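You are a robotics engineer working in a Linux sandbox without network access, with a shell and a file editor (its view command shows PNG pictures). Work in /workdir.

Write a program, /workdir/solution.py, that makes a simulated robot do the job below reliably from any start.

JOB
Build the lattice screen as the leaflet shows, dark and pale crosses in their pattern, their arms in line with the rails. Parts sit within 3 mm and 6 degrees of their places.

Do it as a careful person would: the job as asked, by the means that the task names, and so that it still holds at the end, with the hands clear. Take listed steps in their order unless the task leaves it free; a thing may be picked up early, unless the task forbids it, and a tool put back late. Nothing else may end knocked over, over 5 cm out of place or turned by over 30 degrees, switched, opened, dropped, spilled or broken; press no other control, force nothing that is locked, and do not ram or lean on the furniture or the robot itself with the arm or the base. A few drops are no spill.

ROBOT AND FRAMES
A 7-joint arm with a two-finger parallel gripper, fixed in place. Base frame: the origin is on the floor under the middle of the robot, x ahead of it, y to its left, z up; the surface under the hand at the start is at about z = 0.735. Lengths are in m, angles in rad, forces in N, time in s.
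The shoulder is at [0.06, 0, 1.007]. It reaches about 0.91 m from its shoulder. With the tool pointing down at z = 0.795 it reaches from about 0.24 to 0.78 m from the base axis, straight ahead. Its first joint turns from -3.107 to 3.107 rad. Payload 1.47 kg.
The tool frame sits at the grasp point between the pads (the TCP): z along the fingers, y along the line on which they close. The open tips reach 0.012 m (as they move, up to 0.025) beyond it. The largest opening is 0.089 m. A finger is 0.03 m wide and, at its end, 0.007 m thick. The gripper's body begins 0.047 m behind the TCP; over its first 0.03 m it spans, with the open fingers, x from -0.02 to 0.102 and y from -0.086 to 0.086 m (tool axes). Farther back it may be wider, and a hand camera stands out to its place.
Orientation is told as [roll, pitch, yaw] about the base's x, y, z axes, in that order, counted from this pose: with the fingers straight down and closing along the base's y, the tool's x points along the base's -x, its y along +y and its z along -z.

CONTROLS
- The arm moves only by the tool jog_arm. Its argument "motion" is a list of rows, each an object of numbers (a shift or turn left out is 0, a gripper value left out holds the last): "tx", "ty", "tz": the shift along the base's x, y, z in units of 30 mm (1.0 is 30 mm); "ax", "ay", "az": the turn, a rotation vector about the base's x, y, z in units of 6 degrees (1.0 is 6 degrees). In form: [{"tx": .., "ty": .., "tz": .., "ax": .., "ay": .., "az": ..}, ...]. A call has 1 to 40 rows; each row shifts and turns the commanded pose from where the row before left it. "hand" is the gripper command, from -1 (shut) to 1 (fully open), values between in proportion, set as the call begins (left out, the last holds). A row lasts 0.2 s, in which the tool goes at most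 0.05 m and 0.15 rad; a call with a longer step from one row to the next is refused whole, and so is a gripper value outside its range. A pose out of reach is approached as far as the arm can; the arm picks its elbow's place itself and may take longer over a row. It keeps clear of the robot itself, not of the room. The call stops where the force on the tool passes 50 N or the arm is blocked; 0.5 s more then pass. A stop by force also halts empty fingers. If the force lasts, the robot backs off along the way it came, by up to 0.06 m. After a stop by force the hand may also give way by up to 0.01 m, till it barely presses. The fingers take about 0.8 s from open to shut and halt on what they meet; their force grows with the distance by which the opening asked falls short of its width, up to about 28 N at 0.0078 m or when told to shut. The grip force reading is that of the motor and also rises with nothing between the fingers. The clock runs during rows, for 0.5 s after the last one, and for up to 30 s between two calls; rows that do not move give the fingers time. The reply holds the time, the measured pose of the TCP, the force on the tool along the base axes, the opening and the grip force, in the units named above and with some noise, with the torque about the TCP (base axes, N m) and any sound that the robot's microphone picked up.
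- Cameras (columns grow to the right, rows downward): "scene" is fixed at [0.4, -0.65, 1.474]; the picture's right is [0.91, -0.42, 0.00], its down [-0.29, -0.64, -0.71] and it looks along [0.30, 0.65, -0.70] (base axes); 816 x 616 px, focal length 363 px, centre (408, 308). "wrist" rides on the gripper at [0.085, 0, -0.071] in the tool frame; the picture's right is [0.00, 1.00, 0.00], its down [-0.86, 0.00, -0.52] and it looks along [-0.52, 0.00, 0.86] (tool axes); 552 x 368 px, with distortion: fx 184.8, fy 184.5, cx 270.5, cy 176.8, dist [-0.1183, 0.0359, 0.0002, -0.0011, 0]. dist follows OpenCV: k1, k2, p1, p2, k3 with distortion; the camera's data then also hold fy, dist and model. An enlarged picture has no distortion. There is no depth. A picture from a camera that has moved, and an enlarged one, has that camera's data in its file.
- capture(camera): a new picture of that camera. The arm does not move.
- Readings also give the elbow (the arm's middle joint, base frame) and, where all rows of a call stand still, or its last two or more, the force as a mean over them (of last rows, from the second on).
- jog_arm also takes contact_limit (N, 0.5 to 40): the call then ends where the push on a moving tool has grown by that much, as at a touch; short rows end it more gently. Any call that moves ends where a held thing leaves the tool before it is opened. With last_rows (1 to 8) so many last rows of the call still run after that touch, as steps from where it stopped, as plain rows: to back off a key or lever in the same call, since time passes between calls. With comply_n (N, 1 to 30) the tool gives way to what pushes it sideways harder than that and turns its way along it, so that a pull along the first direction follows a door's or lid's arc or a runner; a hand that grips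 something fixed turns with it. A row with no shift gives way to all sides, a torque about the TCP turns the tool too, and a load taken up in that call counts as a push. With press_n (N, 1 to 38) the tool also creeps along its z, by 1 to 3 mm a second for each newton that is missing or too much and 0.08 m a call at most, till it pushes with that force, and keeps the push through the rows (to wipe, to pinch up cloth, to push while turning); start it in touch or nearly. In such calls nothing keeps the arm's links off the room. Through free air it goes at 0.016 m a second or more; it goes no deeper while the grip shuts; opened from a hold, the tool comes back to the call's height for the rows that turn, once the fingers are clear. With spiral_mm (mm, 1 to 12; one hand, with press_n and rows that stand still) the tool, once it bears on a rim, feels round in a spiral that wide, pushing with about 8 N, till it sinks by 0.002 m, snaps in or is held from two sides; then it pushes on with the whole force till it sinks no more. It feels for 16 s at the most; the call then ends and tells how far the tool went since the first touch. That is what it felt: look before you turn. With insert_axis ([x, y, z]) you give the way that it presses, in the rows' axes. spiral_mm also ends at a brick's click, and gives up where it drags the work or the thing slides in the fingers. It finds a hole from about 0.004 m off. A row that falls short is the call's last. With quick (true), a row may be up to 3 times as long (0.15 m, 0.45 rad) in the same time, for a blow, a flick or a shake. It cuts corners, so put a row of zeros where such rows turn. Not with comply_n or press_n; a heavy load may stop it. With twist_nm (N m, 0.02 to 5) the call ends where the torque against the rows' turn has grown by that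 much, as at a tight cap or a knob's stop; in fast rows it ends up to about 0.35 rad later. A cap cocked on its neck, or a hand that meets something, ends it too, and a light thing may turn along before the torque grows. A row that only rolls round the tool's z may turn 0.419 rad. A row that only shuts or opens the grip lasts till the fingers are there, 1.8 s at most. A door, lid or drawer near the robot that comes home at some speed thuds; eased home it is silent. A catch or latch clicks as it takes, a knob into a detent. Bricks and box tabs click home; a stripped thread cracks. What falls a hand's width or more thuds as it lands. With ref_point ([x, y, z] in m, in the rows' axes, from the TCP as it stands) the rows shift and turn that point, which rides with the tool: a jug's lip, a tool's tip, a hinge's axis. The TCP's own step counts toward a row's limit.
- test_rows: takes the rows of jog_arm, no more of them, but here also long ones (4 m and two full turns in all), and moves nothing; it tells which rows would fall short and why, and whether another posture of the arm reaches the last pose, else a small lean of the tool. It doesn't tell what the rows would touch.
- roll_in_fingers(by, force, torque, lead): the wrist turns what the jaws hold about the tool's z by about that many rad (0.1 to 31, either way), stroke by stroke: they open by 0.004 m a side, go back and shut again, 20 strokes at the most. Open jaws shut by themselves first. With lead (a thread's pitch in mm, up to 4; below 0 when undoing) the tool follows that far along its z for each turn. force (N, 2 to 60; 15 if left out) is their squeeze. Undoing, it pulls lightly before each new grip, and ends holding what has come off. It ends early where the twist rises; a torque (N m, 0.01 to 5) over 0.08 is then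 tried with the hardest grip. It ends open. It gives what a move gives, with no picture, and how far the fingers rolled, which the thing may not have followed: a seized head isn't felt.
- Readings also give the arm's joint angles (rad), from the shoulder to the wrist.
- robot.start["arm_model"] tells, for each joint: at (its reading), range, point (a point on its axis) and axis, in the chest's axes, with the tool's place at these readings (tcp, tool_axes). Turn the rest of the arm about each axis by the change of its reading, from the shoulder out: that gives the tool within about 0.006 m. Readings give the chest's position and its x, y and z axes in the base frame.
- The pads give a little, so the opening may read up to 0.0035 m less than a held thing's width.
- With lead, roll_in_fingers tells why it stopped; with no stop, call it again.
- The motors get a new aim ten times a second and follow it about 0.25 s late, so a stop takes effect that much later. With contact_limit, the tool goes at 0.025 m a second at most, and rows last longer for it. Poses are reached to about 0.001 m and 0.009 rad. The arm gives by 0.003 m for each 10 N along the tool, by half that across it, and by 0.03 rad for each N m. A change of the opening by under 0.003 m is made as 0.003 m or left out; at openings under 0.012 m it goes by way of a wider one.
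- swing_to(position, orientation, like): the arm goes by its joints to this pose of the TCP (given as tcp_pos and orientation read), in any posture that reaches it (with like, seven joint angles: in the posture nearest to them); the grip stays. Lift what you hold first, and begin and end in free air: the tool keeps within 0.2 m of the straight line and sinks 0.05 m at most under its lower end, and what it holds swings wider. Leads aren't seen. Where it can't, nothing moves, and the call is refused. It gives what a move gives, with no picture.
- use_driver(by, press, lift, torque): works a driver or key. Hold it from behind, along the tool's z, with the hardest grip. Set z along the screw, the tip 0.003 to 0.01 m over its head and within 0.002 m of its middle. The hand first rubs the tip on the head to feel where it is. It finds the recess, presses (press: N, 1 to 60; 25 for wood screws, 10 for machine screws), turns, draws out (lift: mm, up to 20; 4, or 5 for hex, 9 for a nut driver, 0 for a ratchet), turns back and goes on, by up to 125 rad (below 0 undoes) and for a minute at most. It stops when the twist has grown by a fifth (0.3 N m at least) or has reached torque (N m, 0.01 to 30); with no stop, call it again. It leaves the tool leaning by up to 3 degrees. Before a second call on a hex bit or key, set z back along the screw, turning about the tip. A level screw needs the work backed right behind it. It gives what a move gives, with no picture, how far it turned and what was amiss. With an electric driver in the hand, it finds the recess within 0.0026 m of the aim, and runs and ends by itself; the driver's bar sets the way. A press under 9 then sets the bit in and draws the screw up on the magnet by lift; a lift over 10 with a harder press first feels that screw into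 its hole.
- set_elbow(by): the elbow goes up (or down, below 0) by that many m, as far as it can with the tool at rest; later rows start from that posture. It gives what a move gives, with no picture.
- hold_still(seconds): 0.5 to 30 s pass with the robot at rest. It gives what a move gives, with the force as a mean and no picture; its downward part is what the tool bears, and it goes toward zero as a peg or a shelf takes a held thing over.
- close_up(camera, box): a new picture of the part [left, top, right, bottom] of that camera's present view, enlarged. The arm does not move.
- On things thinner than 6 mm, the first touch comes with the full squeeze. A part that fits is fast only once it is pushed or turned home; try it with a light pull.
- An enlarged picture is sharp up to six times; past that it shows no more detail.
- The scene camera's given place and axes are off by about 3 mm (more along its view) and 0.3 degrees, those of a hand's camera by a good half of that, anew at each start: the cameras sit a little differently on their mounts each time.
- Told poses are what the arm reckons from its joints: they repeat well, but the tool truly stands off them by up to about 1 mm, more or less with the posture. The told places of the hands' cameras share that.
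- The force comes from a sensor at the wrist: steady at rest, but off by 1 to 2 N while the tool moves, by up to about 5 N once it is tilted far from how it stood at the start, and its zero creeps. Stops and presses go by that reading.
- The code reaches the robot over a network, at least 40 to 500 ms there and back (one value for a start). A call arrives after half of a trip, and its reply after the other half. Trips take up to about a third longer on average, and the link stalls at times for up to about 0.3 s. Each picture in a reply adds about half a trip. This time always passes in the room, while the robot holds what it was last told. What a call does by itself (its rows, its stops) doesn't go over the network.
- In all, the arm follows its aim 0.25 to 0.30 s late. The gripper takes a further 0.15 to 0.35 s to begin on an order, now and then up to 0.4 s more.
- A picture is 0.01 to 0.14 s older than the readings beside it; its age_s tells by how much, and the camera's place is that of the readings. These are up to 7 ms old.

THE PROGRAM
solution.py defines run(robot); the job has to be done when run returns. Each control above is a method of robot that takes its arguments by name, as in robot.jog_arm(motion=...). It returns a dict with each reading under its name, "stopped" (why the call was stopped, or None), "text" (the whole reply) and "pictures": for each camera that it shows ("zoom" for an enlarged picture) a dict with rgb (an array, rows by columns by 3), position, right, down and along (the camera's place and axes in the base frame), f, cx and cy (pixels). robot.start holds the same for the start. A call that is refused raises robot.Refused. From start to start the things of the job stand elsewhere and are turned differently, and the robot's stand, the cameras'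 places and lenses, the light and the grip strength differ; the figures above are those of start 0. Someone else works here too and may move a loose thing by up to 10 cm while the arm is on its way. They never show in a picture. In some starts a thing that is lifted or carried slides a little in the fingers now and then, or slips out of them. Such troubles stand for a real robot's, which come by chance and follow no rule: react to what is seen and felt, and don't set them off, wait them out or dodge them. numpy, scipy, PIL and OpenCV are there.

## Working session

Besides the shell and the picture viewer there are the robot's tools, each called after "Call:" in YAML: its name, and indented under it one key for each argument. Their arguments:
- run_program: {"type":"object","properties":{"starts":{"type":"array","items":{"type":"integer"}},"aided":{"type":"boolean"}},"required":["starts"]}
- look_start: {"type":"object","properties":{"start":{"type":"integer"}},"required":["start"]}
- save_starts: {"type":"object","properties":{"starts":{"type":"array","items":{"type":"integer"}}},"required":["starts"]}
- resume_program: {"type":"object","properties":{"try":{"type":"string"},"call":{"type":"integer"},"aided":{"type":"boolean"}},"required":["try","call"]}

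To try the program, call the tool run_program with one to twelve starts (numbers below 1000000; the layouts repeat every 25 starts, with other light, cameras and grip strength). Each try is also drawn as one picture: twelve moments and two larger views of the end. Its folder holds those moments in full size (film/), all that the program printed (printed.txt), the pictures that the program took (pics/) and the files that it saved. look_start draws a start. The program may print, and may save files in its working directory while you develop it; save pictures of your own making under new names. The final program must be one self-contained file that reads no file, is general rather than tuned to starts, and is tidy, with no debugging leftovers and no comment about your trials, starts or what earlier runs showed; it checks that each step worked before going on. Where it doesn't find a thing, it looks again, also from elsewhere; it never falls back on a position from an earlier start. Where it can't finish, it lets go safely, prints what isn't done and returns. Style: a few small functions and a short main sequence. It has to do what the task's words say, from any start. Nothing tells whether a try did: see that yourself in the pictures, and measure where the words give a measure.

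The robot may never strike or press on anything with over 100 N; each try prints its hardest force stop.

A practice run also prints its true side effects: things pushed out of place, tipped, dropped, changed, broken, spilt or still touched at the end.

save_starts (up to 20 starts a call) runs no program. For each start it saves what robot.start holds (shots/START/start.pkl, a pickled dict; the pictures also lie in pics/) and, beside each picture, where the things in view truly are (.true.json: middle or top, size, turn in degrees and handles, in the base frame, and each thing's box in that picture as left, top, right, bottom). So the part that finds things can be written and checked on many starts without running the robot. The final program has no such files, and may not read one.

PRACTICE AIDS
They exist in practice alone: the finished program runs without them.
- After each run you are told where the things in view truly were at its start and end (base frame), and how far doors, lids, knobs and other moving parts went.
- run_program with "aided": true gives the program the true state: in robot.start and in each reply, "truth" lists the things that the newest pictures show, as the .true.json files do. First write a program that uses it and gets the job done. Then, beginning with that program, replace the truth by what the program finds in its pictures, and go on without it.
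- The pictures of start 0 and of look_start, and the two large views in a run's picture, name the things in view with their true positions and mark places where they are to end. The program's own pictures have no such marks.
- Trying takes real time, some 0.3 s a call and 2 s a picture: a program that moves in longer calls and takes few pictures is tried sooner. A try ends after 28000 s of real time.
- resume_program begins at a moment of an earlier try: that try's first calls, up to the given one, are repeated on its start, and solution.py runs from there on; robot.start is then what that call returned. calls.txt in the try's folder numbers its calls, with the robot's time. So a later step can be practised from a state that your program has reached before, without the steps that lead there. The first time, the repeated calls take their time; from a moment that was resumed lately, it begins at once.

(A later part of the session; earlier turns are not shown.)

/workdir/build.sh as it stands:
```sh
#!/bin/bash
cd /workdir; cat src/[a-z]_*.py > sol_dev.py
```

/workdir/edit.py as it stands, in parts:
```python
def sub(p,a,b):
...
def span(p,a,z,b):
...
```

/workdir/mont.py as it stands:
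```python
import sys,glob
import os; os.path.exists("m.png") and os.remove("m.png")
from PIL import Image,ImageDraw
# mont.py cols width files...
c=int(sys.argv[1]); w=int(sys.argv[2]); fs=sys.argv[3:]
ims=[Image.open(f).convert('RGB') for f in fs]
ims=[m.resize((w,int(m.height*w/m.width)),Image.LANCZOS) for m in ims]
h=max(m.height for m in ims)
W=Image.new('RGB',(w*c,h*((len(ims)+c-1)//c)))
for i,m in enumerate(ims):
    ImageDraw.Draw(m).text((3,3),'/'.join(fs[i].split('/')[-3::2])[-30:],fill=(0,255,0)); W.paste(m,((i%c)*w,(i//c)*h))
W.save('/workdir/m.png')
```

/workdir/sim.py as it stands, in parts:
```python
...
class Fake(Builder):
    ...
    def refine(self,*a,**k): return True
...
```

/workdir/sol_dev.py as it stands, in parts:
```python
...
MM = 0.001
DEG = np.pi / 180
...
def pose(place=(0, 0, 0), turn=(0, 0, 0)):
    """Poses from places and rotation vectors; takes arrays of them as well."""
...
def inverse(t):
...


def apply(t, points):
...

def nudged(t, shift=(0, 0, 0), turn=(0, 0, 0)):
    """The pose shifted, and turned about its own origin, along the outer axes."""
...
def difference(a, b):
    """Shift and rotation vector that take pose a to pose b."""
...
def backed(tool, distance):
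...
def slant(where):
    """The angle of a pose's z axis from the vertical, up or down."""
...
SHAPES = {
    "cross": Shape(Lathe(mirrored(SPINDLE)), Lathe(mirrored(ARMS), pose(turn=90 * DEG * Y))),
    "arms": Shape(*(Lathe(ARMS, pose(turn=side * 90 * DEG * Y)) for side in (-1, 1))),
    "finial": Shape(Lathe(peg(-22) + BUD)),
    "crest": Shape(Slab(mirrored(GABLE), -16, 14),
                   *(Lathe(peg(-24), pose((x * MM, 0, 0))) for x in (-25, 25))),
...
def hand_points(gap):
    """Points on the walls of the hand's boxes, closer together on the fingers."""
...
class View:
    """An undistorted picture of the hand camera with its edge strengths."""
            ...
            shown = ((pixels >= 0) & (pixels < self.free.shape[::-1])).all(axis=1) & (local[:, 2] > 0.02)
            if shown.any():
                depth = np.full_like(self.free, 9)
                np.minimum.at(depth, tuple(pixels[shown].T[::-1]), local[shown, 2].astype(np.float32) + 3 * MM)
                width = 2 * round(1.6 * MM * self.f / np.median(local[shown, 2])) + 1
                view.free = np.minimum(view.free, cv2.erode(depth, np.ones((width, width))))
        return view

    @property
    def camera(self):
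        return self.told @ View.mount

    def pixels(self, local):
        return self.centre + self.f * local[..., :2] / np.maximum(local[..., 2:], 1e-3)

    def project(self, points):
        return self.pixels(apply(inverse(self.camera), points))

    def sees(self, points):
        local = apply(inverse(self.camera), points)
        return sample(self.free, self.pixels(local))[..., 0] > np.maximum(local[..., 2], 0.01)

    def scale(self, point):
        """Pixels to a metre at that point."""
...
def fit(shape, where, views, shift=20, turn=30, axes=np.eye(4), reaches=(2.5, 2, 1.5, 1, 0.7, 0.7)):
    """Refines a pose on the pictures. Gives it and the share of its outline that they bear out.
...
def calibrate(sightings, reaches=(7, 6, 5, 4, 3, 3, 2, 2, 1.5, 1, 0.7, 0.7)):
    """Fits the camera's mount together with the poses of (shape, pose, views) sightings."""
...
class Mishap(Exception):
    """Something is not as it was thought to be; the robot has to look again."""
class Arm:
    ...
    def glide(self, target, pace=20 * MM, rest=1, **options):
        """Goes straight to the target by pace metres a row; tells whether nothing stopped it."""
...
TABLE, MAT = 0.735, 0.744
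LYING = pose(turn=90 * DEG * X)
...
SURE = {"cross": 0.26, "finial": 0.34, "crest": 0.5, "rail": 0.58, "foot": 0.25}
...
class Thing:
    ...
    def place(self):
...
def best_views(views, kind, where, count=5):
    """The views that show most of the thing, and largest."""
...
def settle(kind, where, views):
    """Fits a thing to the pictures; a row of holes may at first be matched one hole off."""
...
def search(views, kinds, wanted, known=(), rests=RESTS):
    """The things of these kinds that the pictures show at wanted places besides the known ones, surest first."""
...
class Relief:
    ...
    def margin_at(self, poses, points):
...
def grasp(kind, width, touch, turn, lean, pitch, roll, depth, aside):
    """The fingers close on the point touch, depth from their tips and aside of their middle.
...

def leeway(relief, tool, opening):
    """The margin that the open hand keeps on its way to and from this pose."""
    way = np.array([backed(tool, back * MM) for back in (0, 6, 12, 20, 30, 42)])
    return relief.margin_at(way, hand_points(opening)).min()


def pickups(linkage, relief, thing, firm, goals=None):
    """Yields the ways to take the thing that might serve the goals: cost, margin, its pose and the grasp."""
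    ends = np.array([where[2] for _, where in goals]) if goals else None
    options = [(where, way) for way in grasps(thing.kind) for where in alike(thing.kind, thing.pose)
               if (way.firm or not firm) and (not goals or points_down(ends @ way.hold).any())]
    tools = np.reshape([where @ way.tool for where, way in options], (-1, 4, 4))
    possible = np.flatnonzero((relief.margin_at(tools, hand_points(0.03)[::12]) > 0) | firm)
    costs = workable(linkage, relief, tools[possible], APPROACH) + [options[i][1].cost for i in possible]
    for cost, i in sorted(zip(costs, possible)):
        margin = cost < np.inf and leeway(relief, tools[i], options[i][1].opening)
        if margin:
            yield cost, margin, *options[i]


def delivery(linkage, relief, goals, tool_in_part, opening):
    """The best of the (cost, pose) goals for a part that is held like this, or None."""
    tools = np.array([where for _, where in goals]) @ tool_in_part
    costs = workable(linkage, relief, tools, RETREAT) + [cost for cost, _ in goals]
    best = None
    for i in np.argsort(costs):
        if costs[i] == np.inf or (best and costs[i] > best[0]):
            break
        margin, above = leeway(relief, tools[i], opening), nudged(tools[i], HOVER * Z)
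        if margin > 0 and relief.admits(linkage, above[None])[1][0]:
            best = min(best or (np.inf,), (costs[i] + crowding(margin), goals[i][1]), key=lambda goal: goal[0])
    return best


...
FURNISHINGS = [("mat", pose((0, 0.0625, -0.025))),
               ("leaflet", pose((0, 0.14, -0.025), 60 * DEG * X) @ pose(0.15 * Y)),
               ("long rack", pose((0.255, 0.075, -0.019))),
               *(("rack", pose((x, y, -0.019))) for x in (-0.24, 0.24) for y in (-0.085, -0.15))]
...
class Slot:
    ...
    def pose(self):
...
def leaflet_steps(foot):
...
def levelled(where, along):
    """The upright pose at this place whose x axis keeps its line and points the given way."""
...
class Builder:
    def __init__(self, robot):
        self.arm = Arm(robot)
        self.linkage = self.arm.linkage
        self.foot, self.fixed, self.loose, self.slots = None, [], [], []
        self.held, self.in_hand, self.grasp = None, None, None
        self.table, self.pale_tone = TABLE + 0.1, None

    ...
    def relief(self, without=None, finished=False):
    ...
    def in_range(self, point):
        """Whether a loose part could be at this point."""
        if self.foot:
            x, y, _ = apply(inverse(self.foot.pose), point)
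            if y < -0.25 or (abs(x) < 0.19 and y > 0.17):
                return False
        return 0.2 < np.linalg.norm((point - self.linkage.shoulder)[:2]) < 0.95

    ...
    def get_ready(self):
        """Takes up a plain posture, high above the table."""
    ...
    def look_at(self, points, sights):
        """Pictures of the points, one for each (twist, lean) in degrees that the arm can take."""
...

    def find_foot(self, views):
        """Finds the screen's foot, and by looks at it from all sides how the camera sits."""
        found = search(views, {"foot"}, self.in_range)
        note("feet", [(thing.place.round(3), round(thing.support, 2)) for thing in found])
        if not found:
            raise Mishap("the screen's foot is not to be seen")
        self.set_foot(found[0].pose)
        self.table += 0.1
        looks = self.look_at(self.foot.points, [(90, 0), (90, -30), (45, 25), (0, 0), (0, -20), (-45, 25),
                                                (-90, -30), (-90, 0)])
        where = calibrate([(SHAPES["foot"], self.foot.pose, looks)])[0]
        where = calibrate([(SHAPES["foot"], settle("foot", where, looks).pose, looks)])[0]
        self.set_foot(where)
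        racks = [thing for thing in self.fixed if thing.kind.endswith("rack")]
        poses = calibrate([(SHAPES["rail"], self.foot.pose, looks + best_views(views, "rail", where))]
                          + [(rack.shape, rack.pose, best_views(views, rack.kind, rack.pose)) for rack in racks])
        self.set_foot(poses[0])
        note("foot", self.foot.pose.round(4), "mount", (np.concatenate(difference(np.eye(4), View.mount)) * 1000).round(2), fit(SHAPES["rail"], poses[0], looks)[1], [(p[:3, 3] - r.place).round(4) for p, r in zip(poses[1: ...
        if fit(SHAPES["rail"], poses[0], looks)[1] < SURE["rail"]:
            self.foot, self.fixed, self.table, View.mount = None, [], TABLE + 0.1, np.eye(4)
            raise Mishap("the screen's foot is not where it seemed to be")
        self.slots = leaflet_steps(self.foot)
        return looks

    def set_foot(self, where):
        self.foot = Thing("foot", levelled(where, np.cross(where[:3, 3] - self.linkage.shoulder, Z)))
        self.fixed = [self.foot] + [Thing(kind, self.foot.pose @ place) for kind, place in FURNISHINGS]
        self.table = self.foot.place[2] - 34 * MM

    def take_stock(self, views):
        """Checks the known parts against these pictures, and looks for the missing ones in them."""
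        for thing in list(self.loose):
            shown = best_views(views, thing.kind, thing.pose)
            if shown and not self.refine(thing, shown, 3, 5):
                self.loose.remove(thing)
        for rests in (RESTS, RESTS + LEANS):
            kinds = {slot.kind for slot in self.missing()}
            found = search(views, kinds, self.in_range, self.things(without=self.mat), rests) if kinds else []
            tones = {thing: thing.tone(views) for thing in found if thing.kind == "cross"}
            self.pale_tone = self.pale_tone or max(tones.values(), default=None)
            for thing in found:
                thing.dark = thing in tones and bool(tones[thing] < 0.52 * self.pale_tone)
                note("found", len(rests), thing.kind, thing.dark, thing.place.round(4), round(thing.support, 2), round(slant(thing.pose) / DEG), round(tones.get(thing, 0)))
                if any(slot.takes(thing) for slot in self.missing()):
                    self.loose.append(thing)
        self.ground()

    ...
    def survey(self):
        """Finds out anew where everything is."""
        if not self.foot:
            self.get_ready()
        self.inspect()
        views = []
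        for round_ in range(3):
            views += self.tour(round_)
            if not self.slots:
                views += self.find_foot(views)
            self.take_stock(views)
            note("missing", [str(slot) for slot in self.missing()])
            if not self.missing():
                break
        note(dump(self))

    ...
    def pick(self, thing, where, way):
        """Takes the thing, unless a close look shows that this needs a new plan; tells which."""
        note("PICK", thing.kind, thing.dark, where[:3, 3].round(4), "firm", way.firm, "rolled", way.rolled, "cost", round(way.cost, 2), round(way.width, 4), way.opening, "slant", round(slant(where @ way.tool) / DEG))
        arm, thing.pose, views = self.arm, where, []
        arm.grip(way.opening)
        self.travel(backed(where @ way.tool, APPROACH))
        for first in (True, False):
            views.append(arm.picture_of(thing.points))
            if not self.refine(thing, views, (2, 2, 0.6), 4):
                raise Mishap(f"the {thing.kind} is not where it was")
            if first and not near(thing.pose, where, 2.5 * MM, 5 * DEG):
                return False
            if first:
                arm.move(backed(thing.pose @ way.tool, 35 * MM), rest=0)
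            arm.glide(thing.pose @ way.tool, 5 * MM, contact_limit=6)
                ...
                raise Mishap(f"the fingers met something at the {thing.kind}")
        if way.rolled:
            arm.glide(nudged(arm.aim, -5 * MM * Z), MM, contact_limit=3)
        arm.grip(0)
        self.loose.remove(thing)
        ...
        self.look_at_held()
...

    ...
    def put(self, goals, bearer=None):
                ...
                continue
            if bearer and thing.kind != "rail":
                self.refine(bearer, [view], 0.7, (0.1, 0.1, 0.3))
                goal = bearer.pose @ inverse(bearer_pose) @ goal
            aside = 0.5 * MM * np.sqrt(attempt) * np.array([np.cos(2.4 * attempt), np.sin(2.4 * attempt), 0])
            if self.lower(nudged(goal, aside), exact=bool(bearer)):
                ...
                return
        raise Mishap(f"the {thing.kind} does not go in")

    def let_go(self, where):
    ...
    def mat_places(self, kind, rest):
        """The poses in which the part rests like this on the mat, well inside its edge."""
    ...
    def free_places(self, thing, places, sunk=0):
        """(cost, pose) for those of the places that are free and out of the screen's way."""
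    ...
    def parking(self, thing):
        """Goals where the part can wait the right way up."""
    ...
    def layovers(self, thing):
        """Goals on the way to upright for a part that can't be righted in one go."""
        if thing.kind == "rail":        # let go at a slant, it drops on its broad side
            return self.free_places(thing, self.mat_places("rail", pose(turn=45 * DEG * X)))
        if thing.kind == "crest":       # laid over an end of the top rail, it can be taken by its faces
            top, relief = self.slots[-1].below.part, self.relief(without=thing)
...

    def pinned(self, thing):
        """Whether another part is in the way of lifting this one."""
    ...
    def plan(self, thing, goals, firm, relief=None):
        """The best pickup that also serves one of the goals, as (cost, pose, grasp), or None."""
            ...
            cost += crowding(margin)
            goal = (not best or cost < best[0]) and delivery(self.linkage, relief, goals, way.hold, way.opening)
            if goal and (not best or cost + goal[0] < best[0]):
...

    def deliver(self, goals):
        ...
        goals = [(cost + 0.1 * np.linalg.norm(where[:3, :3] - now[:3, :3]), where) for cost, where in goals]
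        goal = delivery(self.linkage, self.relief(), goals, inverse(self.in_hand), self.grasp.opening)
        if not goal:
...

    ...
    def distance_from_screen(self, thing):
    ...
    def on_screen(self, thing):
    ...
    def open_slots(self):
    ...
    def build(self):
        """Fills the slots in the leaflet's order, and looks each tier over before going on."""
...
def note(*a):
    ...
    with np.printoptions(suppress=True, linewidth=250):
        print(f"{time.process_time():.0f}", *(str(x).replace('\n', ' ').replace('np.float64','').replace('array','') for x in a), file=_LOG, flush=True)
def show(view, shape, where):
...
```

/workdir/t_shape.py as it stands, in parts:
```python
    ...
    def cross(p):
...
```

```bash
cd /workdir && for s in 1 2 4 5 8 10; do echo "== $s: $(grep -c PICK runs/013_start$s/log.txt) picks, $(grep -c lowered runs/013_start$s/log.txt) lowered, swung $(grep -c swung runs/013_start$s/log.txt), offc $(grep -c 'OFF COURSE' runs/013_start$s/log.txt), $(grep MB runs/013_start$s/log.txt | tail -1)"; grep lowered runs/013_start$s/log.txt | sed 's/.*\[//; s/\]//' | awk '{printf "%s ", $3}'; echo; grep -E "MISFIT (finial|crest)" runs/013_start$s/log.txt | tail -3; done
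```

```text
== 1: 21 picks, 25 lowered, swung 9, offc 0, 54 /workdir/runs/013_start1 469 MB
-0.5 -0.2 6.2 -0.5 5.6 -0.5 -0.3 0.5 -0.1 -0. -0.4 0.3 0.5 -0.5 -0.1 -0.3 0.1 2. 0.3 0.1 4. 3.6 0.6 -0.3 0.1 
153 MISFIT finial 0.6 0.1 [0.5257 0.4271 1.0018]
153 MISFIT finial 0.4 0.2 [0.4186 0.5326 1.002 ]
153 MISFIT crest 0.3 0.6 [0.472  0.4797 1.0041]
== 2: 23 picks, 28 lowered, swung 27, offc 0, 59 /workdir/runs/013_start2 476 MB
-0.2 0.2 -0.2 5.9 -0.2 -0.2 -0.1 0. 0.2 7.6 -0. -0.1 -0.2 0.2 -0.4 0. 0.1 -0.3 0.3 -0.2 0.1 7.1 3.9 -0.2 4.3 1. 0.6 0.9 
179 MISFIT finial 0.4 0.2 [0.4205 0.3203 1.0015]
179 MISFIT finial 0.9 0.3 [0.3141 0.4252 1.0017]
179 MISFIT crest 1.5 1.4 [0.367  0.3716 1.0042]
== 4: 22 picks, 26 lowered, swung 11, offc 0, 57 /workdir/runs/013_start4 480 MB
0.4 6. -0.3 9.6 2. 0.1 0. 0.1 0.1 -0.2 0.1 -0.2 0.1 8.2 0.2 0.4 -0. 0. 0.2 0.4 0.2 0.7 3. 0.9 -0.1 0.1 
155 MISFIT finial 0.8 0.1 [0.4527 0.4267 1.0005]
155 MISFIT finial 0.3 0.1 [0.347  0.5329 1.0004]
155 MISFIT crest 0.9 2.0 [0.4    0.4792 1.0026]
== 5: 24 picks, 28 lowered, swung 29, offc 0, 58 /workdir/runs/013_start5 484 MB
5.8 -0.3 6.1 -0.3 0.2 -0.4 -0.2 0.6 0.1 -0.2 -0.1 -0. 7.8 4.3 0.3 -1.6 0.2 0.1 -0.2 -0. 0.1 -0.2 0.5 -0.4 0.4 1.5 0. 0.1 
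183 MISFIT finial 0.7 0.2 [0.4189 0.3185 1.0023]
183 MISFIT finial 1.2 0.1 [0.3138 0.4254 1.0019]
183 MISFIT crest 1.0 1.3 [0.3662 0.3729 1.0044]
== 8: 27 picks, 58 lowered, swung 35, offc 0, 220 /workdir/runs/013_start8 546 MB
0. -0.5 -0.6 -0.2 -0.6 -0.6 -0.3 -0.2 -0.2 -0.5 0.1 0. 0.5 -0.1 -0.1 -0. -0.5 -0.3 -0.4 1.6 -0. 0.8 -0.2 5.7 5.7 5.8 5.7 5.7 5.4 6.8 5.7 5.9 5.4 5.8 5.6 5.6 5.4 5.3 5.3 5.6 5.7 5.5 5.2 5.6 5.1 6.5 5.5 5.6 5.9 5.8 5.6 5.5 5.5 8.1 5.9 -1.2 -0.1 0.1 
243 MISFIT finial 0.5 0.8 [0.3464 0.4626 1.002 ]
243 MISFIT finial 0.8 1.0 [0.2404 0.5688 1.0021]
243 MISFIT crest 0.2 0.4 [0.2941 0.5156 1.0041]
== 10: 27 picks, 29 lowered, swung 46, offc 5, 364 /workdir/runs/013_start10 476 MB
0.5 0.2 6.2 0.4 0.2 6.1 0.4 0.3 0.2 0.1 0.4 0.5 0.1 -0. 0.3 0.2 0. 0.4 0.5 0.7 -8. -4.7 -7.1 -8.4 -7.8 -4.8 -6.6 -5.3 0. 
```

```bash
cd /workdir && n=$(grep -n "fit163" runs/013_start8/log.txt | head -1 | cut -d: -f1); sed -n "$((n-4)),$((n+22))p" runs/013_start8/log.txt | cut -c1-170; grep -n " foot " runs/013_start8/log.txt | cut -c1-400; sed -n "$((n+60)),\$p" runs/013_start8/log.txt | grep -E "MISHAP|PICK|CARRY|refine|lowered" | tail -42 | cut -c1-150; python mont.py 2 700 runs/013_start8/fit163.jpg runs/013_start8/fit166.jpg
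```

```text
193     1087.1 [0.563, 0.3525, 0.8027] [0.033, 1.037, -0.756] F [-0.9, 0.6, 1.4] gap 0.0201 j 0.12 -2.276 None
193 swung [ 0.1  0.   0.4 -4.3 -3.7  2.1]
193     1087.8 [0.5629, 0.3524, 0.8023] [0.032, 1.038, -0.756] F [-0.8, 0.8, 1.4] gap 0.0201 j 0.122 -2.274 None
193 held finial ((0.78), ([ 0. , -0.2,  0.1]), ([-0.2,  0. , -0.3])) ((0.78), ([-0.1, -0.2,  0.2]), ([-0.1, -0. , -0.3])) 
193 fit163
193     1089.5 [0.563, 0.3528, 0.7904] [0.021, 1.042, -0.766] F [-0.9, 0.8, 1.7] gap 0.0201 j 0.126 -2.276 None
193     1091.8 [0.5628, 0.3525, 0.782] [0.019, 1.042, -0.768] F [-1.1, 0.7, 2.3] gap 0.0201 j 0.127 -2.279 stopped in row 9: the force on the tool changed by as much as w
193 lowered, high by [-0.3 -0.1  5.7]
193     1097.4 [0.5638, 0.3531, 0.782] [0.017, 1.045, -0.777] F [-2.2, 0.2, 8.0] gap 0.0201 j 0.131 -2.276 None
193     1098.6 [0.5637, 0.3529, 0.782] [0.016, 1.048, -0.778] F [-1.1, 0.7, 2.9] gap 0.0201 j 0.134 -2.274 stopped in row 3: the force on the tool changed by as much as w
193 lowered, high by [0.6 0.3 5.7]
193     1100.4 [0.5634, 0.3526, 0.8025] [0.03, 1.042, -0.766] F [-0.7, 0.7, 1.5] gap 0.0201 j 0.138 -2.267 None
193     1101.7 [0.5625, 0.3524, 0.8023] [0.03, 1.042, -0.766] F [-0.8, 0.6, 1.4] gap 0.0201 j 0.138 -2.271 None
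193     1102.4 [0.5626, 0.3524, 0.8023] [0.03, 1.042, -0.766] F [-0.9, 0.7, 1.4] gap 0.0201 j 0.138 -2.271 None
194 held finial ((0.76), ([-0.1, -0.2, -0.1]), ([ 0.1, -0.1,  0. ])) ((0.76), ([ 0.1, -0.2, -0.4]), ([ 0.2, -0.1, -0.1])) 
194 fit164
194     1104.1 [0.5622, 0.3537, 0.7909] [0.03, 1.042, -0.766] F [-0.7, 0.5, 1.6] gap 0.0201 j 0.14 -2.278 None
194     1106.5 [0.5621, 0.3534, 0.7821] [0.028, 1.042, -0.768] F [-1.1, 0.3, 2.1] gap 0.0201 j 0.143 -2.285 stopped in row 9: the force on the tool changed by as much as 
194 lowered, high by [-0.6  0.2  5.8]
194     1112.0 [0.5634, 0.3529, 0.7819] [0.028, 1.045, -0.757] F [-2.0, -0.3, 8.1] gap 0.0201 j 0.148 -2.278 None
194     1113.3 [0.5631, 0.3528, 0.782] [0.026, 1.043, -0.759] F [-1.3, 0.4, 3.4] gap 0.0201 j 0.148 -2.278 stopped in row 4: the force on the tool changed by as much as w
194 lowered, high by [ 0.4 -0.4  5.7]
194     1115.1 [0.5629, 0.3532, 0.802] [0.028, 1.042, -0.76] F [-0.8, 0.8, 1.3] gap 0.0201 j 0.154 -2.262 None
194     1116.4 [0.563, 0.353, 0.802] [0.028, 1.042, -0.768] F [-0.9, 0.7, 1.5] gap 0.0201 j 0.154 -2.264 None
194     1117.2 [0.563, 0.3531, 0.802] [0.028, 1.042, -0.766] F [-0.8, 0.7, 1.4] gap 0.0201 j 0.154 -2.264 None
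195 held finial ((0.75), ([-0.1,  0.2, -0. ]), ([ 0.1, -0.3, -0. ])) ((0.75), ([-0.1,  0.2,  0. ]), ([ 0. , -0.4, -0.1])) 
195 fit165
72:16 foot [[ 0.7085  0.7057  0.      0.2947]  [-0.7057  0.7085  0.      0.5147]  [-0.     -0.      1.      0.7691]  [ 0.      0.      0.      1.    ]] mount [-0.99 -1.79  0.7   2.69  0.12  0.22] 0.7171369155047763 [([0.0007, 0.0006, 0.0021]), ([-0.0001, -0.0002,  0.002 ]), ([-0.0001, -0.0003,  0.0021]), ([ 0.0006, -0.0002,  0.0021]), ([0.0006, 0.    , 0.0013])]
170:78 refine foot 0.82 [0.  0.1 0.1] [-0. -0. -0.] fit016
198:82 refine foot 0.92 [-0.3 -0.   0.1] [-0. -0.  0.] fit022
229:87 refine foot 0.92 [ 0.2  0.  -0. ] [ 0.  0. -0.] fit028
257:91 refine foot 0.78 [0.1 0.  0.1] [-0. -0.  0.] fit034
203 lowered, high by [ 0.  -0.9  5.1]
204 lowered, high by [-0.5  0.2  6.5]
204 lowered, high by [-0.7  0.4  5.5]
205 lowered, high by [ 1.2 -0.   5.6]
205 lowered, high by [-0.1  0.1  5.9]
206 lowered, high by [-0.1 -0.1  5.8]
206 lowered, high by [0.4 0.3 5.6]
207 lowered, high by [-0.  -0.8  5.5]
207 lowered, high by [0.6 0.1 5.5]
208 lowered, high by [-1.2 -0.1  8.1]
208 lowered, high by [0.1 0.6 5.9]
209 refine finial 0.61 [-0.4  0.2 -0. ] [ 0.1 -0.6 -0. ] fit179
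209 refine crest 0.51 [ 0.2 -0.3  0.2] [-0.5  0.1 -0. ] fit180
209 refine rail 0.59 [0.  0.3 0.1] [ 0.4 -0.3 -0. ] fit181
209 refine cross 0.45 [ 0.   0.3 -0.2] [-0.3  0.1 -0. ] fit182
210 refine cross 0.45 [-0.2  0.4 -0.3] [ 0. -0.  0.] fit183
213 refine finial 0.29 [-2.9  0.1 -0.4] [15.  -8.2 -7.2] fit184
221 CARRY finial [0.504 0.349 0.754] 358 False
221 CARRY finial [0.504 0.349 0.754] 358 False
229 CARRY finial [0.504 0.349 0.754] 414 True
229 PICK finial False [0.5043 0.3486 0.7542] firm False rolled False cost 4.17 0.02 0.034 slant 2
230 refine finial 0.78 [-0.  -0.3 -0. ] [-0.3 -0.1  0.1] fit186
230 refine finial 0.78 [ 0.3 -0.2 -0.7] [-0.2 -0.6 -0.1] fit187
232 lowered, high by [-0.2  0.2 -1.2]
232 refine finial 0.68 [-0.4 -1.1 -0.9] [-0.3 -0.2  0.6] fit190
235 CARRY finial [0.509 0.346 0.753] 358 True
235 PICK finial False [0.5085 0.3461 0.7534] firm False rolled False cost 2.5 0.02 0.034 slant 60
235 refine finial 0.83 [ 0.1 -0.2 -0.1] [ 0.8  0.7 -0.4] fit191
235 refine finial 0.81 [-0.1  0.1 -0.2] [0.4 0.2 0.1] fit192
238 lowered, high by [ 0.4  0.1 -0.1]
238 refine finial 0.71 [ 0.3  0.1 -0.4] [-0.4 -0.1 -0. ] fit195
241 PICK finial False [0.5959 0.3209 0.7697] firm True rolled False cost -0.33 0.02 0.034 slant 0
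241 refine finial 0.85 [-0.5 -1.1  0.1] [ 0.5 -0.1  0.2] fit196
241 refine finial 0.81 [0.1 0.  0.2] [-0.   0.1 -1.1] fit197
242 refine rail 0.86 [ 0.  -0.2 -0.1] [ 0.  0. -0.] fit200
242 lowered, high by [-0.3  0.6  0.1]
243 refine finial 0.84 [-0.5 -0.4  0.5] [ 0.3 -0.1  0.2] fit201
243 refine finial 0.57 [-0.   0.6 -0.4] [ 0.3 -0.5 -0. ] fit202
243 refine finial 0.62 [-0.  -0.1 -0.1] [ 0.3 -0.2  0. ] fit203
243 refine crest 0.51 [ 0.1 -0.  -0. ] [-0.1  0.  -0. ] fit204
243 refine rail 0.55 [0.1 0.3 0.1] [ 0.4 -0.4  0.1] fit205
243 refine cross 0.45 [ 0.1  0.1 -0.1] [-0.  -0.2 -0.1] fit206
```

View /workdir/m.png

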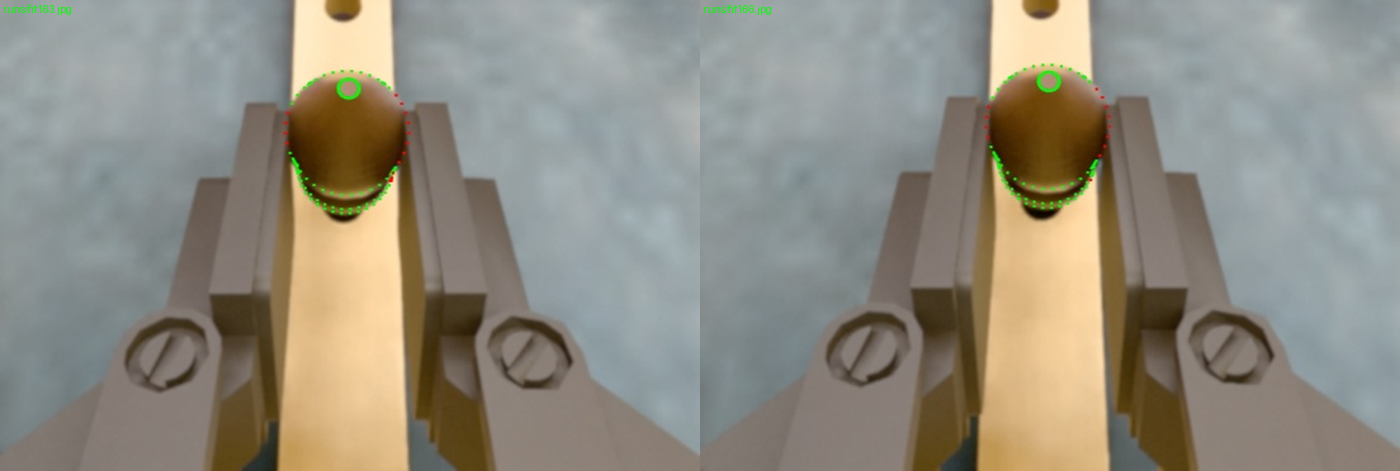

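```bash
cd /workdir && for s in 1 2 4 5 8; do grep -B1 -E "^[0-9]+ refine (rail|foot)" runs/013_start$s/log.txt | grep -A1 -E "^[0-9]+ fit" | grep refine | awk '{printf "%s ", $4}'; echo; done; for d in runs/012_start2 runs/012_start3 runs/012_start9; do grep -B1 -E "^[0-9]+ refine (rail|foot)" $d/log.txt | grep -A1 -E "^[0-9]+ fit" | grep refine | awk '{printf "%s ", $4}'; echo; done; cat edit.py; cat sim.py
```

```text
0.88 0.92 0.8 0.86 0.94 0.76 0.81 0.79 0.95 0.9 0.96 0.79 0.8 0.82 0.81 0.27 
0.91 0.95 0.95 0.85 0.85 0.92 0.93 0.84 0.85 0.95 0.76 0.77 0.82 0.82 0.57 
0.95 0.97 0.81 0.8 0.79 0.76 0.77 0.86 0.89 0.94 0.93 0.84 0.81 0.78 0.88 
0.87 0.96 0.95 0.76 0.96 0.81 0.76 0.77 0.95 0.83 0.77 0.71 0.82 0.92 0.83 
0.82 0.92 0.92 0.78 0.91 0.94 0.75 0.71 0.74 0.88 0.93 0.71 0.76 0.78 0.86 
0.9 0.92 0.93 0.85 0.84 0.83 0.94 0.87 0.94 0.92 0.93 0.74 0.82 0.9 0.81 0.81 0.81 0.81 
0.92 0.96 0.96 0.86 0.89 0.78 0.77 0.84 0.73 0.56 0.92 0.64 0.72 0.88 0.92 0.83 
0.89 0.93 0.75 0.84 0.86 0.93 0.96 0.78 0.83 0.81 0.78 0.96 0.7 0.87 0.83 0.89 0.75 
def sub(p,a,b):
    s=open(p).read(); assert s.count(a)==1,(p,a,s.count(a)); open(p,'w').write(s.replace(a,b))
def span(p,a,z,b):
    s=open(p).read(); assert s.count(a)==1,(p,a,s.count(a)); i=s.index(a); j=s.index(z,i) if z else len(s); open(p,'w').write(s[:i]+b+s[j:])
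A,B,C,D,E,F,Zd=['src/'+n+'.py' for n in 'a_geometry b_vision c_arm d_find e_plan f_build z_dev'.split()]
"""Offline planning harness: kinematic stand-in for the robot, perfect vision."""
import sys, pickle, time, os, numpy as np, cv2
import sol_dev as S
from sol_dev import *
import ut
def layout(s):
    if os.path.exists(f'lay{s}.pkl'): return pickle.load(open(f'lay{s}.pkl','rb'))
    L,_=pickle.load(open(f'found{s}.pkl','rb')); tr=ut.truth(s); out=[]; n={}
    for kind,T,sup in L:
        if kind.endswith('rack') or (kind!='foot' and sup<SURE[kind]): continue
        dark=False
        if kind=='cross':
            t=min(tr,key=lambda t:np.linalg.norm(T[:3,3]-t['centre'])); dark=t['name'].startswith('dark')
        out.append((kind,T,dark))
    return out
class FakeArm(Arm):
    def __init__(self,start):
        self.linkage=Linkage(start); self.tool=self.aim=pose(start['tcp_pos'])@DOWN; self.gap=0.089; self.reply={'stopped':None,'force':[0,0,0]}; self.rows=0
    def follow(self,poses,**o):
        self.tool=self.aim=np.array(poses[-1]); self.rows+=len(poses); return True
    def straighten(self,f): pass
    def grip(self,gap): self.gap=gap or self.width
    def picture_of(self,p): return None
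class Fake(Builder):
    def __init__(self,s):
        start=pickle.load(open(f'shots/{s%25}/start.pkl','rb'))
        Arm0=S.Arm; S.Arm=lambda robot:FakeArm(start); Builder.__init__(self,None); S.Arm=Arm0
        L=layout(s); self.set_foot(L[0][1]); self.slots=leaflet_steps(self.foot); self.story=[]
        for k,T,d in L[1:]:
            t=Thing(k,T,1,d)
            if any(sl.takes(t) for sl in self.missing()): self.loose.append(t)
        self.ground()
    def survey(self): pass
    def refine(self,*a,**k): return True
    def look_at_held(self,*a,**k): self.held.pose=self.arm.tool@self.in_hand
    def lower(self,goal,*a,**k): self.arm.follow([goal@inverse(self.in_hand)]); return True
    def pick(self,thing,where,way):
        self.arm.width=way.width; m=leeway(self.relief(without=thing),where@way.tool,way.opening)
        self.story.append(f"{thing.kind[:3]}{'' if way.firm else '*'}{slant(where@way.tool)/DEG:.0f}/{m*1000:.0f}")
        return Builder.pick(self,thing,where,way)
    def let_go(self,where):
        m=leeway(self.relief(),self.arm.tool,self.grasp.opening)
        self.story[-1]+=f">{'S' if abs(apply(inverse(self.foot.pose),where[:3,3])[:2]).max()<0.08 and where[2,3]>0.79 else 'P'}{slant(self.arm.tool)/DEG:.0f}/{m*1000:.0f}"
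        t=self.held; Builder.let_go(self,where)
        if t.kind=='rail' and slant(where)>0.3: t.pose=levelled(nudged(where,(self.mat.place[2]+0.009-where[2,3])*Z),X)
def top(b,tools=(),px=1100,centre=None,span=1.1):
    im=np.full((px*3//5,px,3),235,np.uint8); I=inverse(b.foot.pose); c=np.array([0,0.05]) if centre is None else apply(I,centre)[:2]
    items=[(t.points,{'mat':(200,210,220),'leaflet':(250,250,250),'rack':(220,200,140),'long rack':(220,200,140),'foot':(150,110,80),'rail':(190,120,70),'crest':(200,60,60),'finial':(60,140,60),'cross':(70,40,20) if t.dark else (240,170,60)}[t.kind]) for t in b.things()]
    items+=[(apply(T,hand_points(g)),(0,0,255)) for T,g in tools]
    for P,col in sorted(items,key=lambda it:it[0][:,2].mean()):
        q=(apply(I,P)[:,:2]-c)*(1,-1)*px/span+(px/2,px*0.3)
        for x,y in np.unique(q.astype(int),axis=0): cv2.circle(im,(int(x),int(y)),0 if col==(0,0,255) else max(1,int(0.0015*px/span)),col,-1)
    return im
if __name__=='__main__':
    for s in eval(sys.argv[1]):
        t=time.time(); b=Fake(s); msg=''
        if len(sys.argv)>2:
            for kind,h in (('crest',0.007),('rail',0.013)):
                th=min((x for x in b.loose if x.kind==kind),key=b.distance_from_screen); b.loose.remove(th)
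                g=b.free_places(th,b.mat_places(kind,LYING)); g=[w for _,w in g if b.distance_from_screen(Thing(kind,w))>0.13]; th.pose=g[np.random.default_rng(s).integers(len(g))]; b.loose.append(th)
        try:
            b.build()
        except Mishap as m: msg=m
        print(s,f'{time.time()-t:.0f}s','open',len(b.open_slots()),msg,'|',*[x for x in b.story if not(x.startswith('cro0/') and '>S0' in x and not x.startswith(('cro0/2>','cro0/4>')))],flush=True)
```

```bash
cd /workdir && cat > /tmp/e1.py <<'EOF'
from edit import *
# closed hand
sub(E,'''def leeway(relief, tool, opening):
    """The margin that the open hand keeps on its way to and from this pose."""
    way = np.array([backed(tool, back * MM) for back in (0, 6, 12, 20, 30, 42)])
    return relief.margin_at(way, hand_points(opening)).min()
''','''def leeway(relief, tool, way):
    """The margin that the open hand keeps on its way to and from this pose; none if it can't shut there."""
    path = np.array([backed(tool, back * MM) for back in (0, 6, 12, 20, 30, 42)])
    shuts = way.rolled or relief.margin_at(tool, hand_points(way.width)) > 0
    return shuts * relief.margin_at(path, hand_points(way.opening)).min()
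''')
sub(E,'leeway(relief, tools[i], options[i][1].opening)','leeway(relief, tools[i], options[i][1])')
sub(E,'def delivery(linkage, relief, goals, tool_in_part, opening):','def delivery(linkage, relief, goals, tool_in_part, way):')
sub(E,'leeway(relief, tools[i], opening), nudged','leeway(relief, tools[i], way), nudged')
sub(F,'goals, way.hold, way.opening)','goals, way.hold, way)')
sub(F,'inverse(self.in_hand), self.grasp.opening)','inverse(self.in_hand), self.grasp)')
# rolled grasp on the screen
sub(F,'''        if way.rolled:
            arm.glide(nudged(arm.aim, -5 * MM * Z), MM, contact_limit=3)
''','''        if way.rolled:      # the part tips as the fingers shut, and must not press on the screen then
            arm.glide(nudged(arm.aim, (9 if self.on_screen(thing) else -5) * MM * Z), MM, contact_limit=3)
''')
sub(F,'''            if not self.refine(thing, views, (2, 2, 0.6), 4):
                raise''','''            if not self.refine(thing, views, (2, 2, 0.6), 4):
                self.loose.remove(thing)
                raise''')
sub(F,'''            if bearer and thing.kind != "rail":
                self.refine(bearer, [view], 0.7, (0.1, 0.1, 0.3))
                goal = bearer.pose @ inverse(bearer_pose) @ goal
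''','''            unseen = bearer and thing.kind != "rail" and not self.refine(bearer, [view], 0.7, (0.1, 0.1, 0.3))
            if bearer:
                goal = bearer.pose @ inverse(bearer_pose) @ goal
''')
sub(F,'''                return
        raise Mishap(f"the {thing.kind} does not go in")''','''                return
            if unseen:
                break
        raise Mishap(f"the {thing.kind} does not go in")''')
sub(F,'''            return self.free_places(thing, self.mat_places("rail", pose(turn=45 * DEG * X)))
''','''            return [(cost, where @ pose(7 * MM * Z, 45 * DEG * X)) for cost, where in self.parking(thing)]
''')
# foot that may be moved
span(F,'    def find_foot(self, views):','    def take_stock','''    def find_foot(self, views):
        """Finds the screen's foot, and by looks at it from all sides how the camera sits."""
        found = search(views, {"foot"}, self.in_range)
        note("feet", [(thing.place.round(3), round(thing.support, 2)) for thing in found])
        if not found:
            raise Mishap("the screen's foot is not to be seen")
        self.set_foot(found[0].pose)
        self.table += 0.1
        looks = self.look_at(self.foot.points, [(90, 0), (90, -30), (45, 25), (0, 0), (0, -20), (-45, 25),
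                                                (-90, -30), (-90, 0)])
        where = calibrate([(SHAPES["foot"], self.foot.pose, looks)])[0]
        self.set_foot(calibrate([(SHAPES["foot"], settle("foot", where, looks).pose, looks)])[0])
        racks = [(thing.shape, thing.pose, best_views(views, thing.kind, thing.pose))
                 for thing in self.furnishings if thing.kind.endswith("rack")]
        views = looks + best_views(views, "rail", self.foot.pose)
        where = calibrate([(SHAPES["rail"], self.foot.pose, views), *racks])[0]
        note("foot", where.round(4), "mount", (np.concatenate(difference(np.eye(4), View.mount)) * 1000).round(2), fit(SHAPES["rail"], where, looks)[1])
        if fit(SHAPES["rail"], where, looks)[1] < SURE["rail"]:
            self.table, View.mount = TABLE + 0.1, np.eye(4)
            raise Mishap("the screen's foot is not where it seemed to be")
        self.set_foot(where)
        self.slots = leaflet_steps(self.foot)
        return looks

    def set_foot(self, where):
        self.foot = Thing("foot", levelled(where, np.cross(where[:3, 3] - self.linkage.shoulder, Z)))
        self.table = self.foot.place[2] - 34 * MM
        if not self.slots:      # they stay where they are if the foot is moved later on
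            self.furnishings = [Thing(kind, self.foot.pose @ place) for kind, place in FURNISHINGS]

''')
sub(F,'self.foot, self.fixed, self.loose, self.slots = None, [], [], []','self.foot, self.furnishings, self.loose, self.slots = None, [], [], []')
sub(F,'''    @property
    def mat(self):
        return self.fixed[1]
''','''    @property
    def fixed(self):
        return self.furnishings + [self.foot] * bool(self.foot)

    @property
    def mat(self):
        return self.furnishings[0]
''')
sub(F,'''        if self.foot:
            x, y, _ = apply(inverse(self.foot.pose), point)
            if y < -0.25 or (abs(x) < 0.19 and y > 0.17):
''','''        if self.slots:
            x, y, _ = apply(inverse(self.mat.pose), point)
            if y < -0.31 or (abs(x) < 0.19 and y > 0.11):
''')
sub(F,'''        if not self.foot:
            self.get_ready()''','''        if not self.slots:
            self.get_ready()''')
sub(F,'''            if not self.slots:
                views += self.find_foot(views)''','''            if not (round_ or self.placed):
                views += self.find_foot(views)''')
sub('sim.py','where@way.tool,way.opening)','where@way.tool,way)')
sub('sim.py','self.arm.tool,self.grasp.opening)','self.arm.tool,self.grasp)')
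EOF
python /tmp/e1.py && ./build.sh && (OMP_NUM_THREADS=1 python sim.py 0,1,2,3,4,5 > a.txt 2>&1 & OMP_NUM_THREADS=1 python sim.py 6,7,8,9,10,11 > b.txt 2>&1; wait; cat a.txt b.txt)
```

```text
0 39s open 0  | fin0/8>P0/14 cre0/14>P0/14 rai3/8>S0/8 rai1/8>S0/8 cro15/14>S15/14 cro*35/2>P60/22 rai3/8>S0/8 cre0/14>S0/4 fin0/14>S0/8 fin0/14>S0/8
1 43s open 0  | rai2/8>S0/8 rai*2/8>P0/8 rai0/2>S0/8 cro15/4>S15/8 cro1/14>S0/14 rai*17/8>P0/8 rai0/8>S0/8 cre*31/8>P0/14 cre0/14>S0/4 fin4/14>S0/8 fin30/8>S30/8
2 44s open 0  | cre0/8>P0/14 cro*23/4>P60/8 rai1/8>S0/8 rai6/8>S0/8 cro1/14>S0/22 cro*1/8>P0/8 cro*45/4>P45/22 cro*45/4>P45/22 rai1/8>S0/8 cre0/14>S0/4 fin1/14>S0/8 fin15/4>S15/8
3 44s open 0  | fin1/8>P0/14 cro0/22>P0/22 cre0/8>P0/8 rai0/8>S0/8 rai15/4>S15/8 cro15/14>S15/14 cro15/22>S15/14 cro*26/4>P45/22 rai*9/14>P0/8 rai0/8>S0/8 cre0/8>S0/8 fin0/14>S0/8 fin0/14>S0/8
4 45s open 0  | fin0/14>P0/14 fin0/14>P0/14 cre1/4>P0/8 rai1/8>S0/8 rai0/8>S0/8 cro0/4>S0/22 cro1/14>S0/14 rai*15/8>P15/8 rai0/8>S0/8 cre0/8>S0/8 fin0/14>S0/8 fin0/14>S0/8
5 53s open 0  | fin0/4>P0/14 rai1/8>S0/8 rai1/8>S0/8 cro*0/8>P0/8 cro*45/4>P45/22 cro*60/4>P30/14 cro*15/4>P15/8 cro*45/4>P45/22 rai1/8>S0/8 cre0/8>S0/4 fin0/14>S0/8 fin1/8>S0/8
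6 67s open 0  | cro0/4>S0/14 rai1/8>S0/8 cro0/4>S0/14 rai*15/8>P0/8 rai0/8>S0/8 cro*23/2>P0/8 cro*60/4>P30/22 rai*0/8>P0/8 rai0/8>S0/8 cre15/4>S15/4 fin1/8>S0/8 fin30/14>S30/4
7 40s open 0  | fin1/14>P0/14 cro*11/2>P60/22 cro1/14>S0/14 rai1/8>S0/8 cro1/22>S0/22 rai1/8>S0/8 rai*15/8>P15/8 rai0/8>S0/8 cre15/14>S15/4 fin0/14>S0/8 fin2/14>S0/8
8 69s open 0  | cre0/14>P0/14 fin3/8>P0/14 cro1/14>S0/14 rai3/8>S0/8 cro1/14>S0/14 rai*10/8>P0/4 rai0/8>S0/8 cro15/8>S15/14 cro1/14>S0/14 cro*46/4>P30/22 cro*46/2>P45/22 rai*14/8>P0/8 rai0/8>S0/8 cre0/14>S0/4 fin0/14>S0/8 fin*3/8>P1/8 fin*60/4>P30/8 fin0/14>S0/8
9 56s open 0  | cro0/22>P0/22 cre0/4>P0/14 cro1/22>S0/14 rai10/4>S15/8 cro1/14>S0/14 rai*16/8>P0/8 rai0/8>S0/8 rai*9/14>P0/8 rai0/8>S0/8 cre0/14>S0/4 fin1/14>S0/8 fin6/14>S0/8
10 39s open 0  | fin8/8>P0/14 rai2/8>S0/8 cro0/4>S0/14 rai1/8>S0/8 rai2/4>S0/8 cre0/8>S0/8 fin0/14>S0/8 fin*45/4>P45/4 fin0/14>S0/8
11 55s open 0  | fin0/4>P0/14 cro2/14>S0/22 cro1/22>S0/14 cro1/14>S0/14 cro1/8>S0/14 rai1/4>S0/8 cro1/22>S0/14 cro1/14>S0/14 rai0/4>S0/8 cro2/22>S0/22 cro1/22>S0/14 rai*1/8>P0/8 rai0/8>S0/8 cre0/14>S0/4 fin0/14>S0/8 fin14/14>S15/8
```

```bash
cd /workdir && (OMP_NUM_THREADS=1 python sim.py 0,3,10 x > a.txt 2>&1 & OMP_NUM_THREADS=1 python sim.py 1,6,8 x > b.txt 2>&1; wait; cat a.txt b.txt); cp sol_dev.py solution.py
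```

```text
0 40s open 3 no crest can be taken | fin0/8>P0/14 rai1/8>S0/8 rai3/8>S0/8 cro15/14>S15/8 cro15/2>S15/14 cro*35/2>P60/14 rai*0/8>P45/4 rai0/8>S0/8
3 33s open 4 no rail can be taken | fin1/8>P0/14 cro0/14>P0/22 rai0/8>S0/8 rai15/4>S15/8 cro15/14>S15/14 cro15/22>S15/14 cro*26/4>P45/22
10 38s open 3 no crest can be taken | fin8/8>P0/14 rai2/8>S0/8 cro0/4>S0/14 rai1/8>S0/8 rai*0/22>P45/4 rai0/8>S0/8
1 54s open 3 no crest can be taken | rai*2/8>P0/8 rai0/2>S0/8 rai*18/8>P15/4 rai0/8>S0/8 cro15/4>S15/8 cro1/14>S0/14 rai*0/14>P45/4 rai0/8>S0/8 fin30/8>P30/8
6 69s open 3 no crest can be taken | cro0/4>S0/14 rai*0/22>P45/4 rai0/8>S0/8 cro0/4>S0/14 rai*15/8>P0/8 rai0/8>S0/8 cro*23/2>P0/8 cro*60/4>P30/22 rai0/8>S0/8 fin30/14>P30/4
8 80s open 0  | fin3/8>P0/14 cro1/14>S0/14 rai*10/8>P0/4 rai0/4>S0/8 cro1/14>S0/14 rai*14/8>P0/8 rai0/8>S0/8 cro15/8>S15/14 cro1/14>S0/14 cro*46/4>P30/22 cro*46/2>P45/22 rai*0/8>P45/4 rai0/8>S0/8 cre*0/8>P0/8 cre*90/4>P0/22 cre0/8>S0/8 fin0/14>S0/8 fin*3/8>P1/8 fin*60/4>P30/8 fin0/14>S0/8
```

```bash
cd /workdir && cat > t_dbg.py <<'EOF'
from sim import *
s=int(sys.argv[1]); b=Fake(s)
for kind,h in (('crest',0.007),('rail',0.013)):
    th=min((x for x in b.loose if x.kind==kind),key=b.distance_from_screen); b.loose.remove(th)
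    g=b.free_places(th,b.mat_places(kind,LYING)); g=[w for _,w in g if b.distance_from_screen(Thing(kind,w))>0.13]; th.pose=g[np.random.default_rng(s).integers(len(g))]; b.loose.append(th)
try: b.build()
except Mishap as m: print(m)
slot=b.open_slots()[0]
for th in filter(slot.takes,b.loose):
    rel=b.relief(without=th); goals=b.layovers(th)
    print(th.kind, apply(inverse(b.foot.pose),th.place).round(3), round(slant(th.pose)/DEG), 'goals',len(goals),'pinned',b.pinned(th),'pickups',[(round(c,1),m,w.width,round(slant(wh@w.tool)/DEG)) for c,m,wh,w in itertools.islice(pickups(b.linkage,rel,th,False),6)])
    if th.kind=='crest':
        top=b.slots[-1].below.part
        for side in (-1,1):
            end=top.pose @ pose(turn=side * 90 * DEG * Z) @ pose((0, -96 * MM, 16 * MM)) @ LYING
            print(side,[(round(c,1),m,w.width,w.rolled,round(slant(wh@w.tool)/DEG)) for c,m,wh,w in itertools.islice(pickups(b.linkage,rel,Thing('crest',end),False),8)], bool(b.plan(Thing('crest',end),b.parking(th),False,rel)))
cv2.imwrite(f'dbg{s}.png',top_(b)[...,::-1]) if 0 else None
import sim; cv2.imwrite(f'dbg{s}.png',sim.top(b)[...,::-1])
EOF
(OMP_NUM_THREADS=1 python t_dbg.py 10 > a.txt 2>&1 & OMP_NUM_THREADS=1 python t_dbg.py 3 > b.txt 2>&1; wait; cat a.txt b.txt | sed 's/np.float64//g')
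```

```text
no crest can be taken
crest [ 0.27   0.123 -0.018] 90 goals 4 pinned False pickups []
-1 [((1.5), (0.004), 0.04, False, 0), ((1.9), (0.008), 0.04, False, 0), ((2.2), (0.014), 0.04, False, 0), ((2.6), (0.004), 0.04, False, 15), ((2.6), (0.004), 0.04, False, 15), ((2.9), (0.008), 0.04, False, 15), ((2.9), (0.008), 0.04, False, 15), ((3.7), (0.004), 0.04, False, 30)] True
1 [((1.5), (0.004), 0.04, False, 0), ((1.9), (0.008), 0.04, False, 0), ((2.2), (0.014), 0.04, False, 0), ((2.6), (0.004), 0.04, False, 15), ((2.6), (0.004), 0.04, False, 15), ((2.9), (0.008), 0.04, False, 15), ((2.9), (0.008), 0.04, False, 15), ((3.7), (0.004), 0.04, False, 30)] True
no rail can be taken
rail [-0.24   0.122 -0.012] 90 goals 30 pinned False pickups [((3.4), (0.014), 0.018000000000000002, 15), ((3.4), (0.014), 0.018000000000000002, 15), ((5.0), (0.008), 0.018000000000000002, 21), ((5.0), (0.008), 0.018000000000000002, 21)]
```

```bash
cd /workdir && (OMP_NUM_THREADS=1 python t_dbg.py 0 > a.txt 2>&1 & OMP_NUM_THREADS=1 python t_dbg.py 1 > b.txt 2>&1; wait; cat a.txt b.txt | sed 's/np.float64//g' | cut -c1-330);  OMP_NUM_THREADS=1 python t_dbg.py 6 | sed 's/np.float64//g' | cut -c1-330
```

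```text
no crest can be taken
crest [ 0.27   0.123 -0.018] 90 goals 4 pinned False pickups []
-1 [((1.5), (0.004), 0.04, False, 0), ((1.9), (0.008), 0.04, False, 0), ((2.2), (0.014), 0.04, False, 0), ((2.6), (0.004), 0.04, False, 15), ((2.6), (0.004), 0.04, False, 15), ((2.9), (0.008), 0.04, False, 15), ((2.9), (0.008), 0.04, False, 15), ((3.7), (0.004), 0.04, False, 30)] True
1 [((1.5), (0.004), 0.04, False, 0), ((1.9), (0.008), 0.04, False, 0), ((2.2), (0.014), 0.04, False, 0), ((2.6), (0.004), 0.04, False, 15), ((2.6), (0.004), 0.04, False, 15), ((2.9), (0.008), 0.04, False, 15), ((2.9), (0.008), 0.04, False, 15), ((3.7), (0.004), 0.04, False, 30)] True
no crest can be taken
crest [ 0.27   0.123 -0.018] 90 goals 4 pinned False pickups []
-1 [((2.6), (0.004), 0.04, False, 15), ((2.9), (0.008), 0.04, False, 15), ((3.7), (0.004), 0.04, False, 30), ((6.2), (0.002), 0.014, True, 70), ((6.3), (0.004), 0.014, True, 60), ((6.3), (0.004), 0.014, True, 60), ((6.8), (0.008), 0.014, True, 60), ((7.4), (0.002), 0.014, True, 70)] True
1 [((1.5), (0.004), 0.04, False, 0), ((1.9), (0.008), 0.04, False, 0), ((2.2), (0.014), 0.04, False, 0), ((2.6), (0.004), 0.04, False, 15), ((2.9), (0.008), 0.04, False, 15), ((3.7), (0.004), 0.04, False, 30), ((4.9), (0.004), 0.014, False, 90), ((5.8), (0.002), 0.014, True, 60)] True
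no crest can be taken
crest [ 0.24   0.123 -0.018] 90 goals 4 pinned False pickups []
-1 [((1.5), (0.004), 0.04, False, 0), ((1.9), (0.008), 0.04, False, 0), ((2.2), (0.014), 0.04, False, 0), ((2.6), (0.004), 0.04, False, 15), ((2.9), (0.008), 0.04, False, 15), ((3.7), (0.004), 0.04, False, 30), ((4.8), (0.004), 0.014, False, 90), ((5.8), (0.002), 0.014, True, 60)] True
1 [((1.5), (0.004), 0.04, False, 0), ((1.9), (0.008), 0.04, False, 0), ((2.2), (0.014), 0.04, False, 0), ((2.6), (0.004), 0.04, False, 15), ((2.9), (0.008), 0.04, False, 15), ((3.7), (0.004), 0.04, False, 30), ((4.8), (0.004), 0.014, False, 90), ((6.0), (0.004), 0.014, False, 90)] True
```

```bash
cd /workdir && cat > /tmp/e2.py <<'EOF'
from edit import *
sub(F,'''            return [(cost, where @ pose(7 * MM * Z, 45 * DEG * X)) for cost, where in self.parking(thing)]
''','''            anywhere = self.free_places(thing, self.mat_places("rail", np.eye(4)))
            goals = self.parking(thing) + [(cost + 5, where) for cost, where in anywhere]
            return [(cost, where @ pose(7 * MM * Z, 45 * DEG * X)) for cost, where in goals]
''')
EOF
python /tmp/e2.py && ./build.sh && OMP_NUM_THREADS=1 python t_dbg.py 3 | sed 's/np.float64//g' | cut -c1-330; cp sol_dev.py solution.py
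```

```text
no rail can be taken
rail [-0.24   0.122 -0.012] 90 goals 210 pinned False pickups [((3.4), (0.014), 0.018000000000000002, 15), ((3.4), (0.014), 0.018000000000000002, 15), ((5.0), (0.008), 0.018000000000000002, 21), ((5.0), (0.008), 0.018000000000000002, 21)]
```

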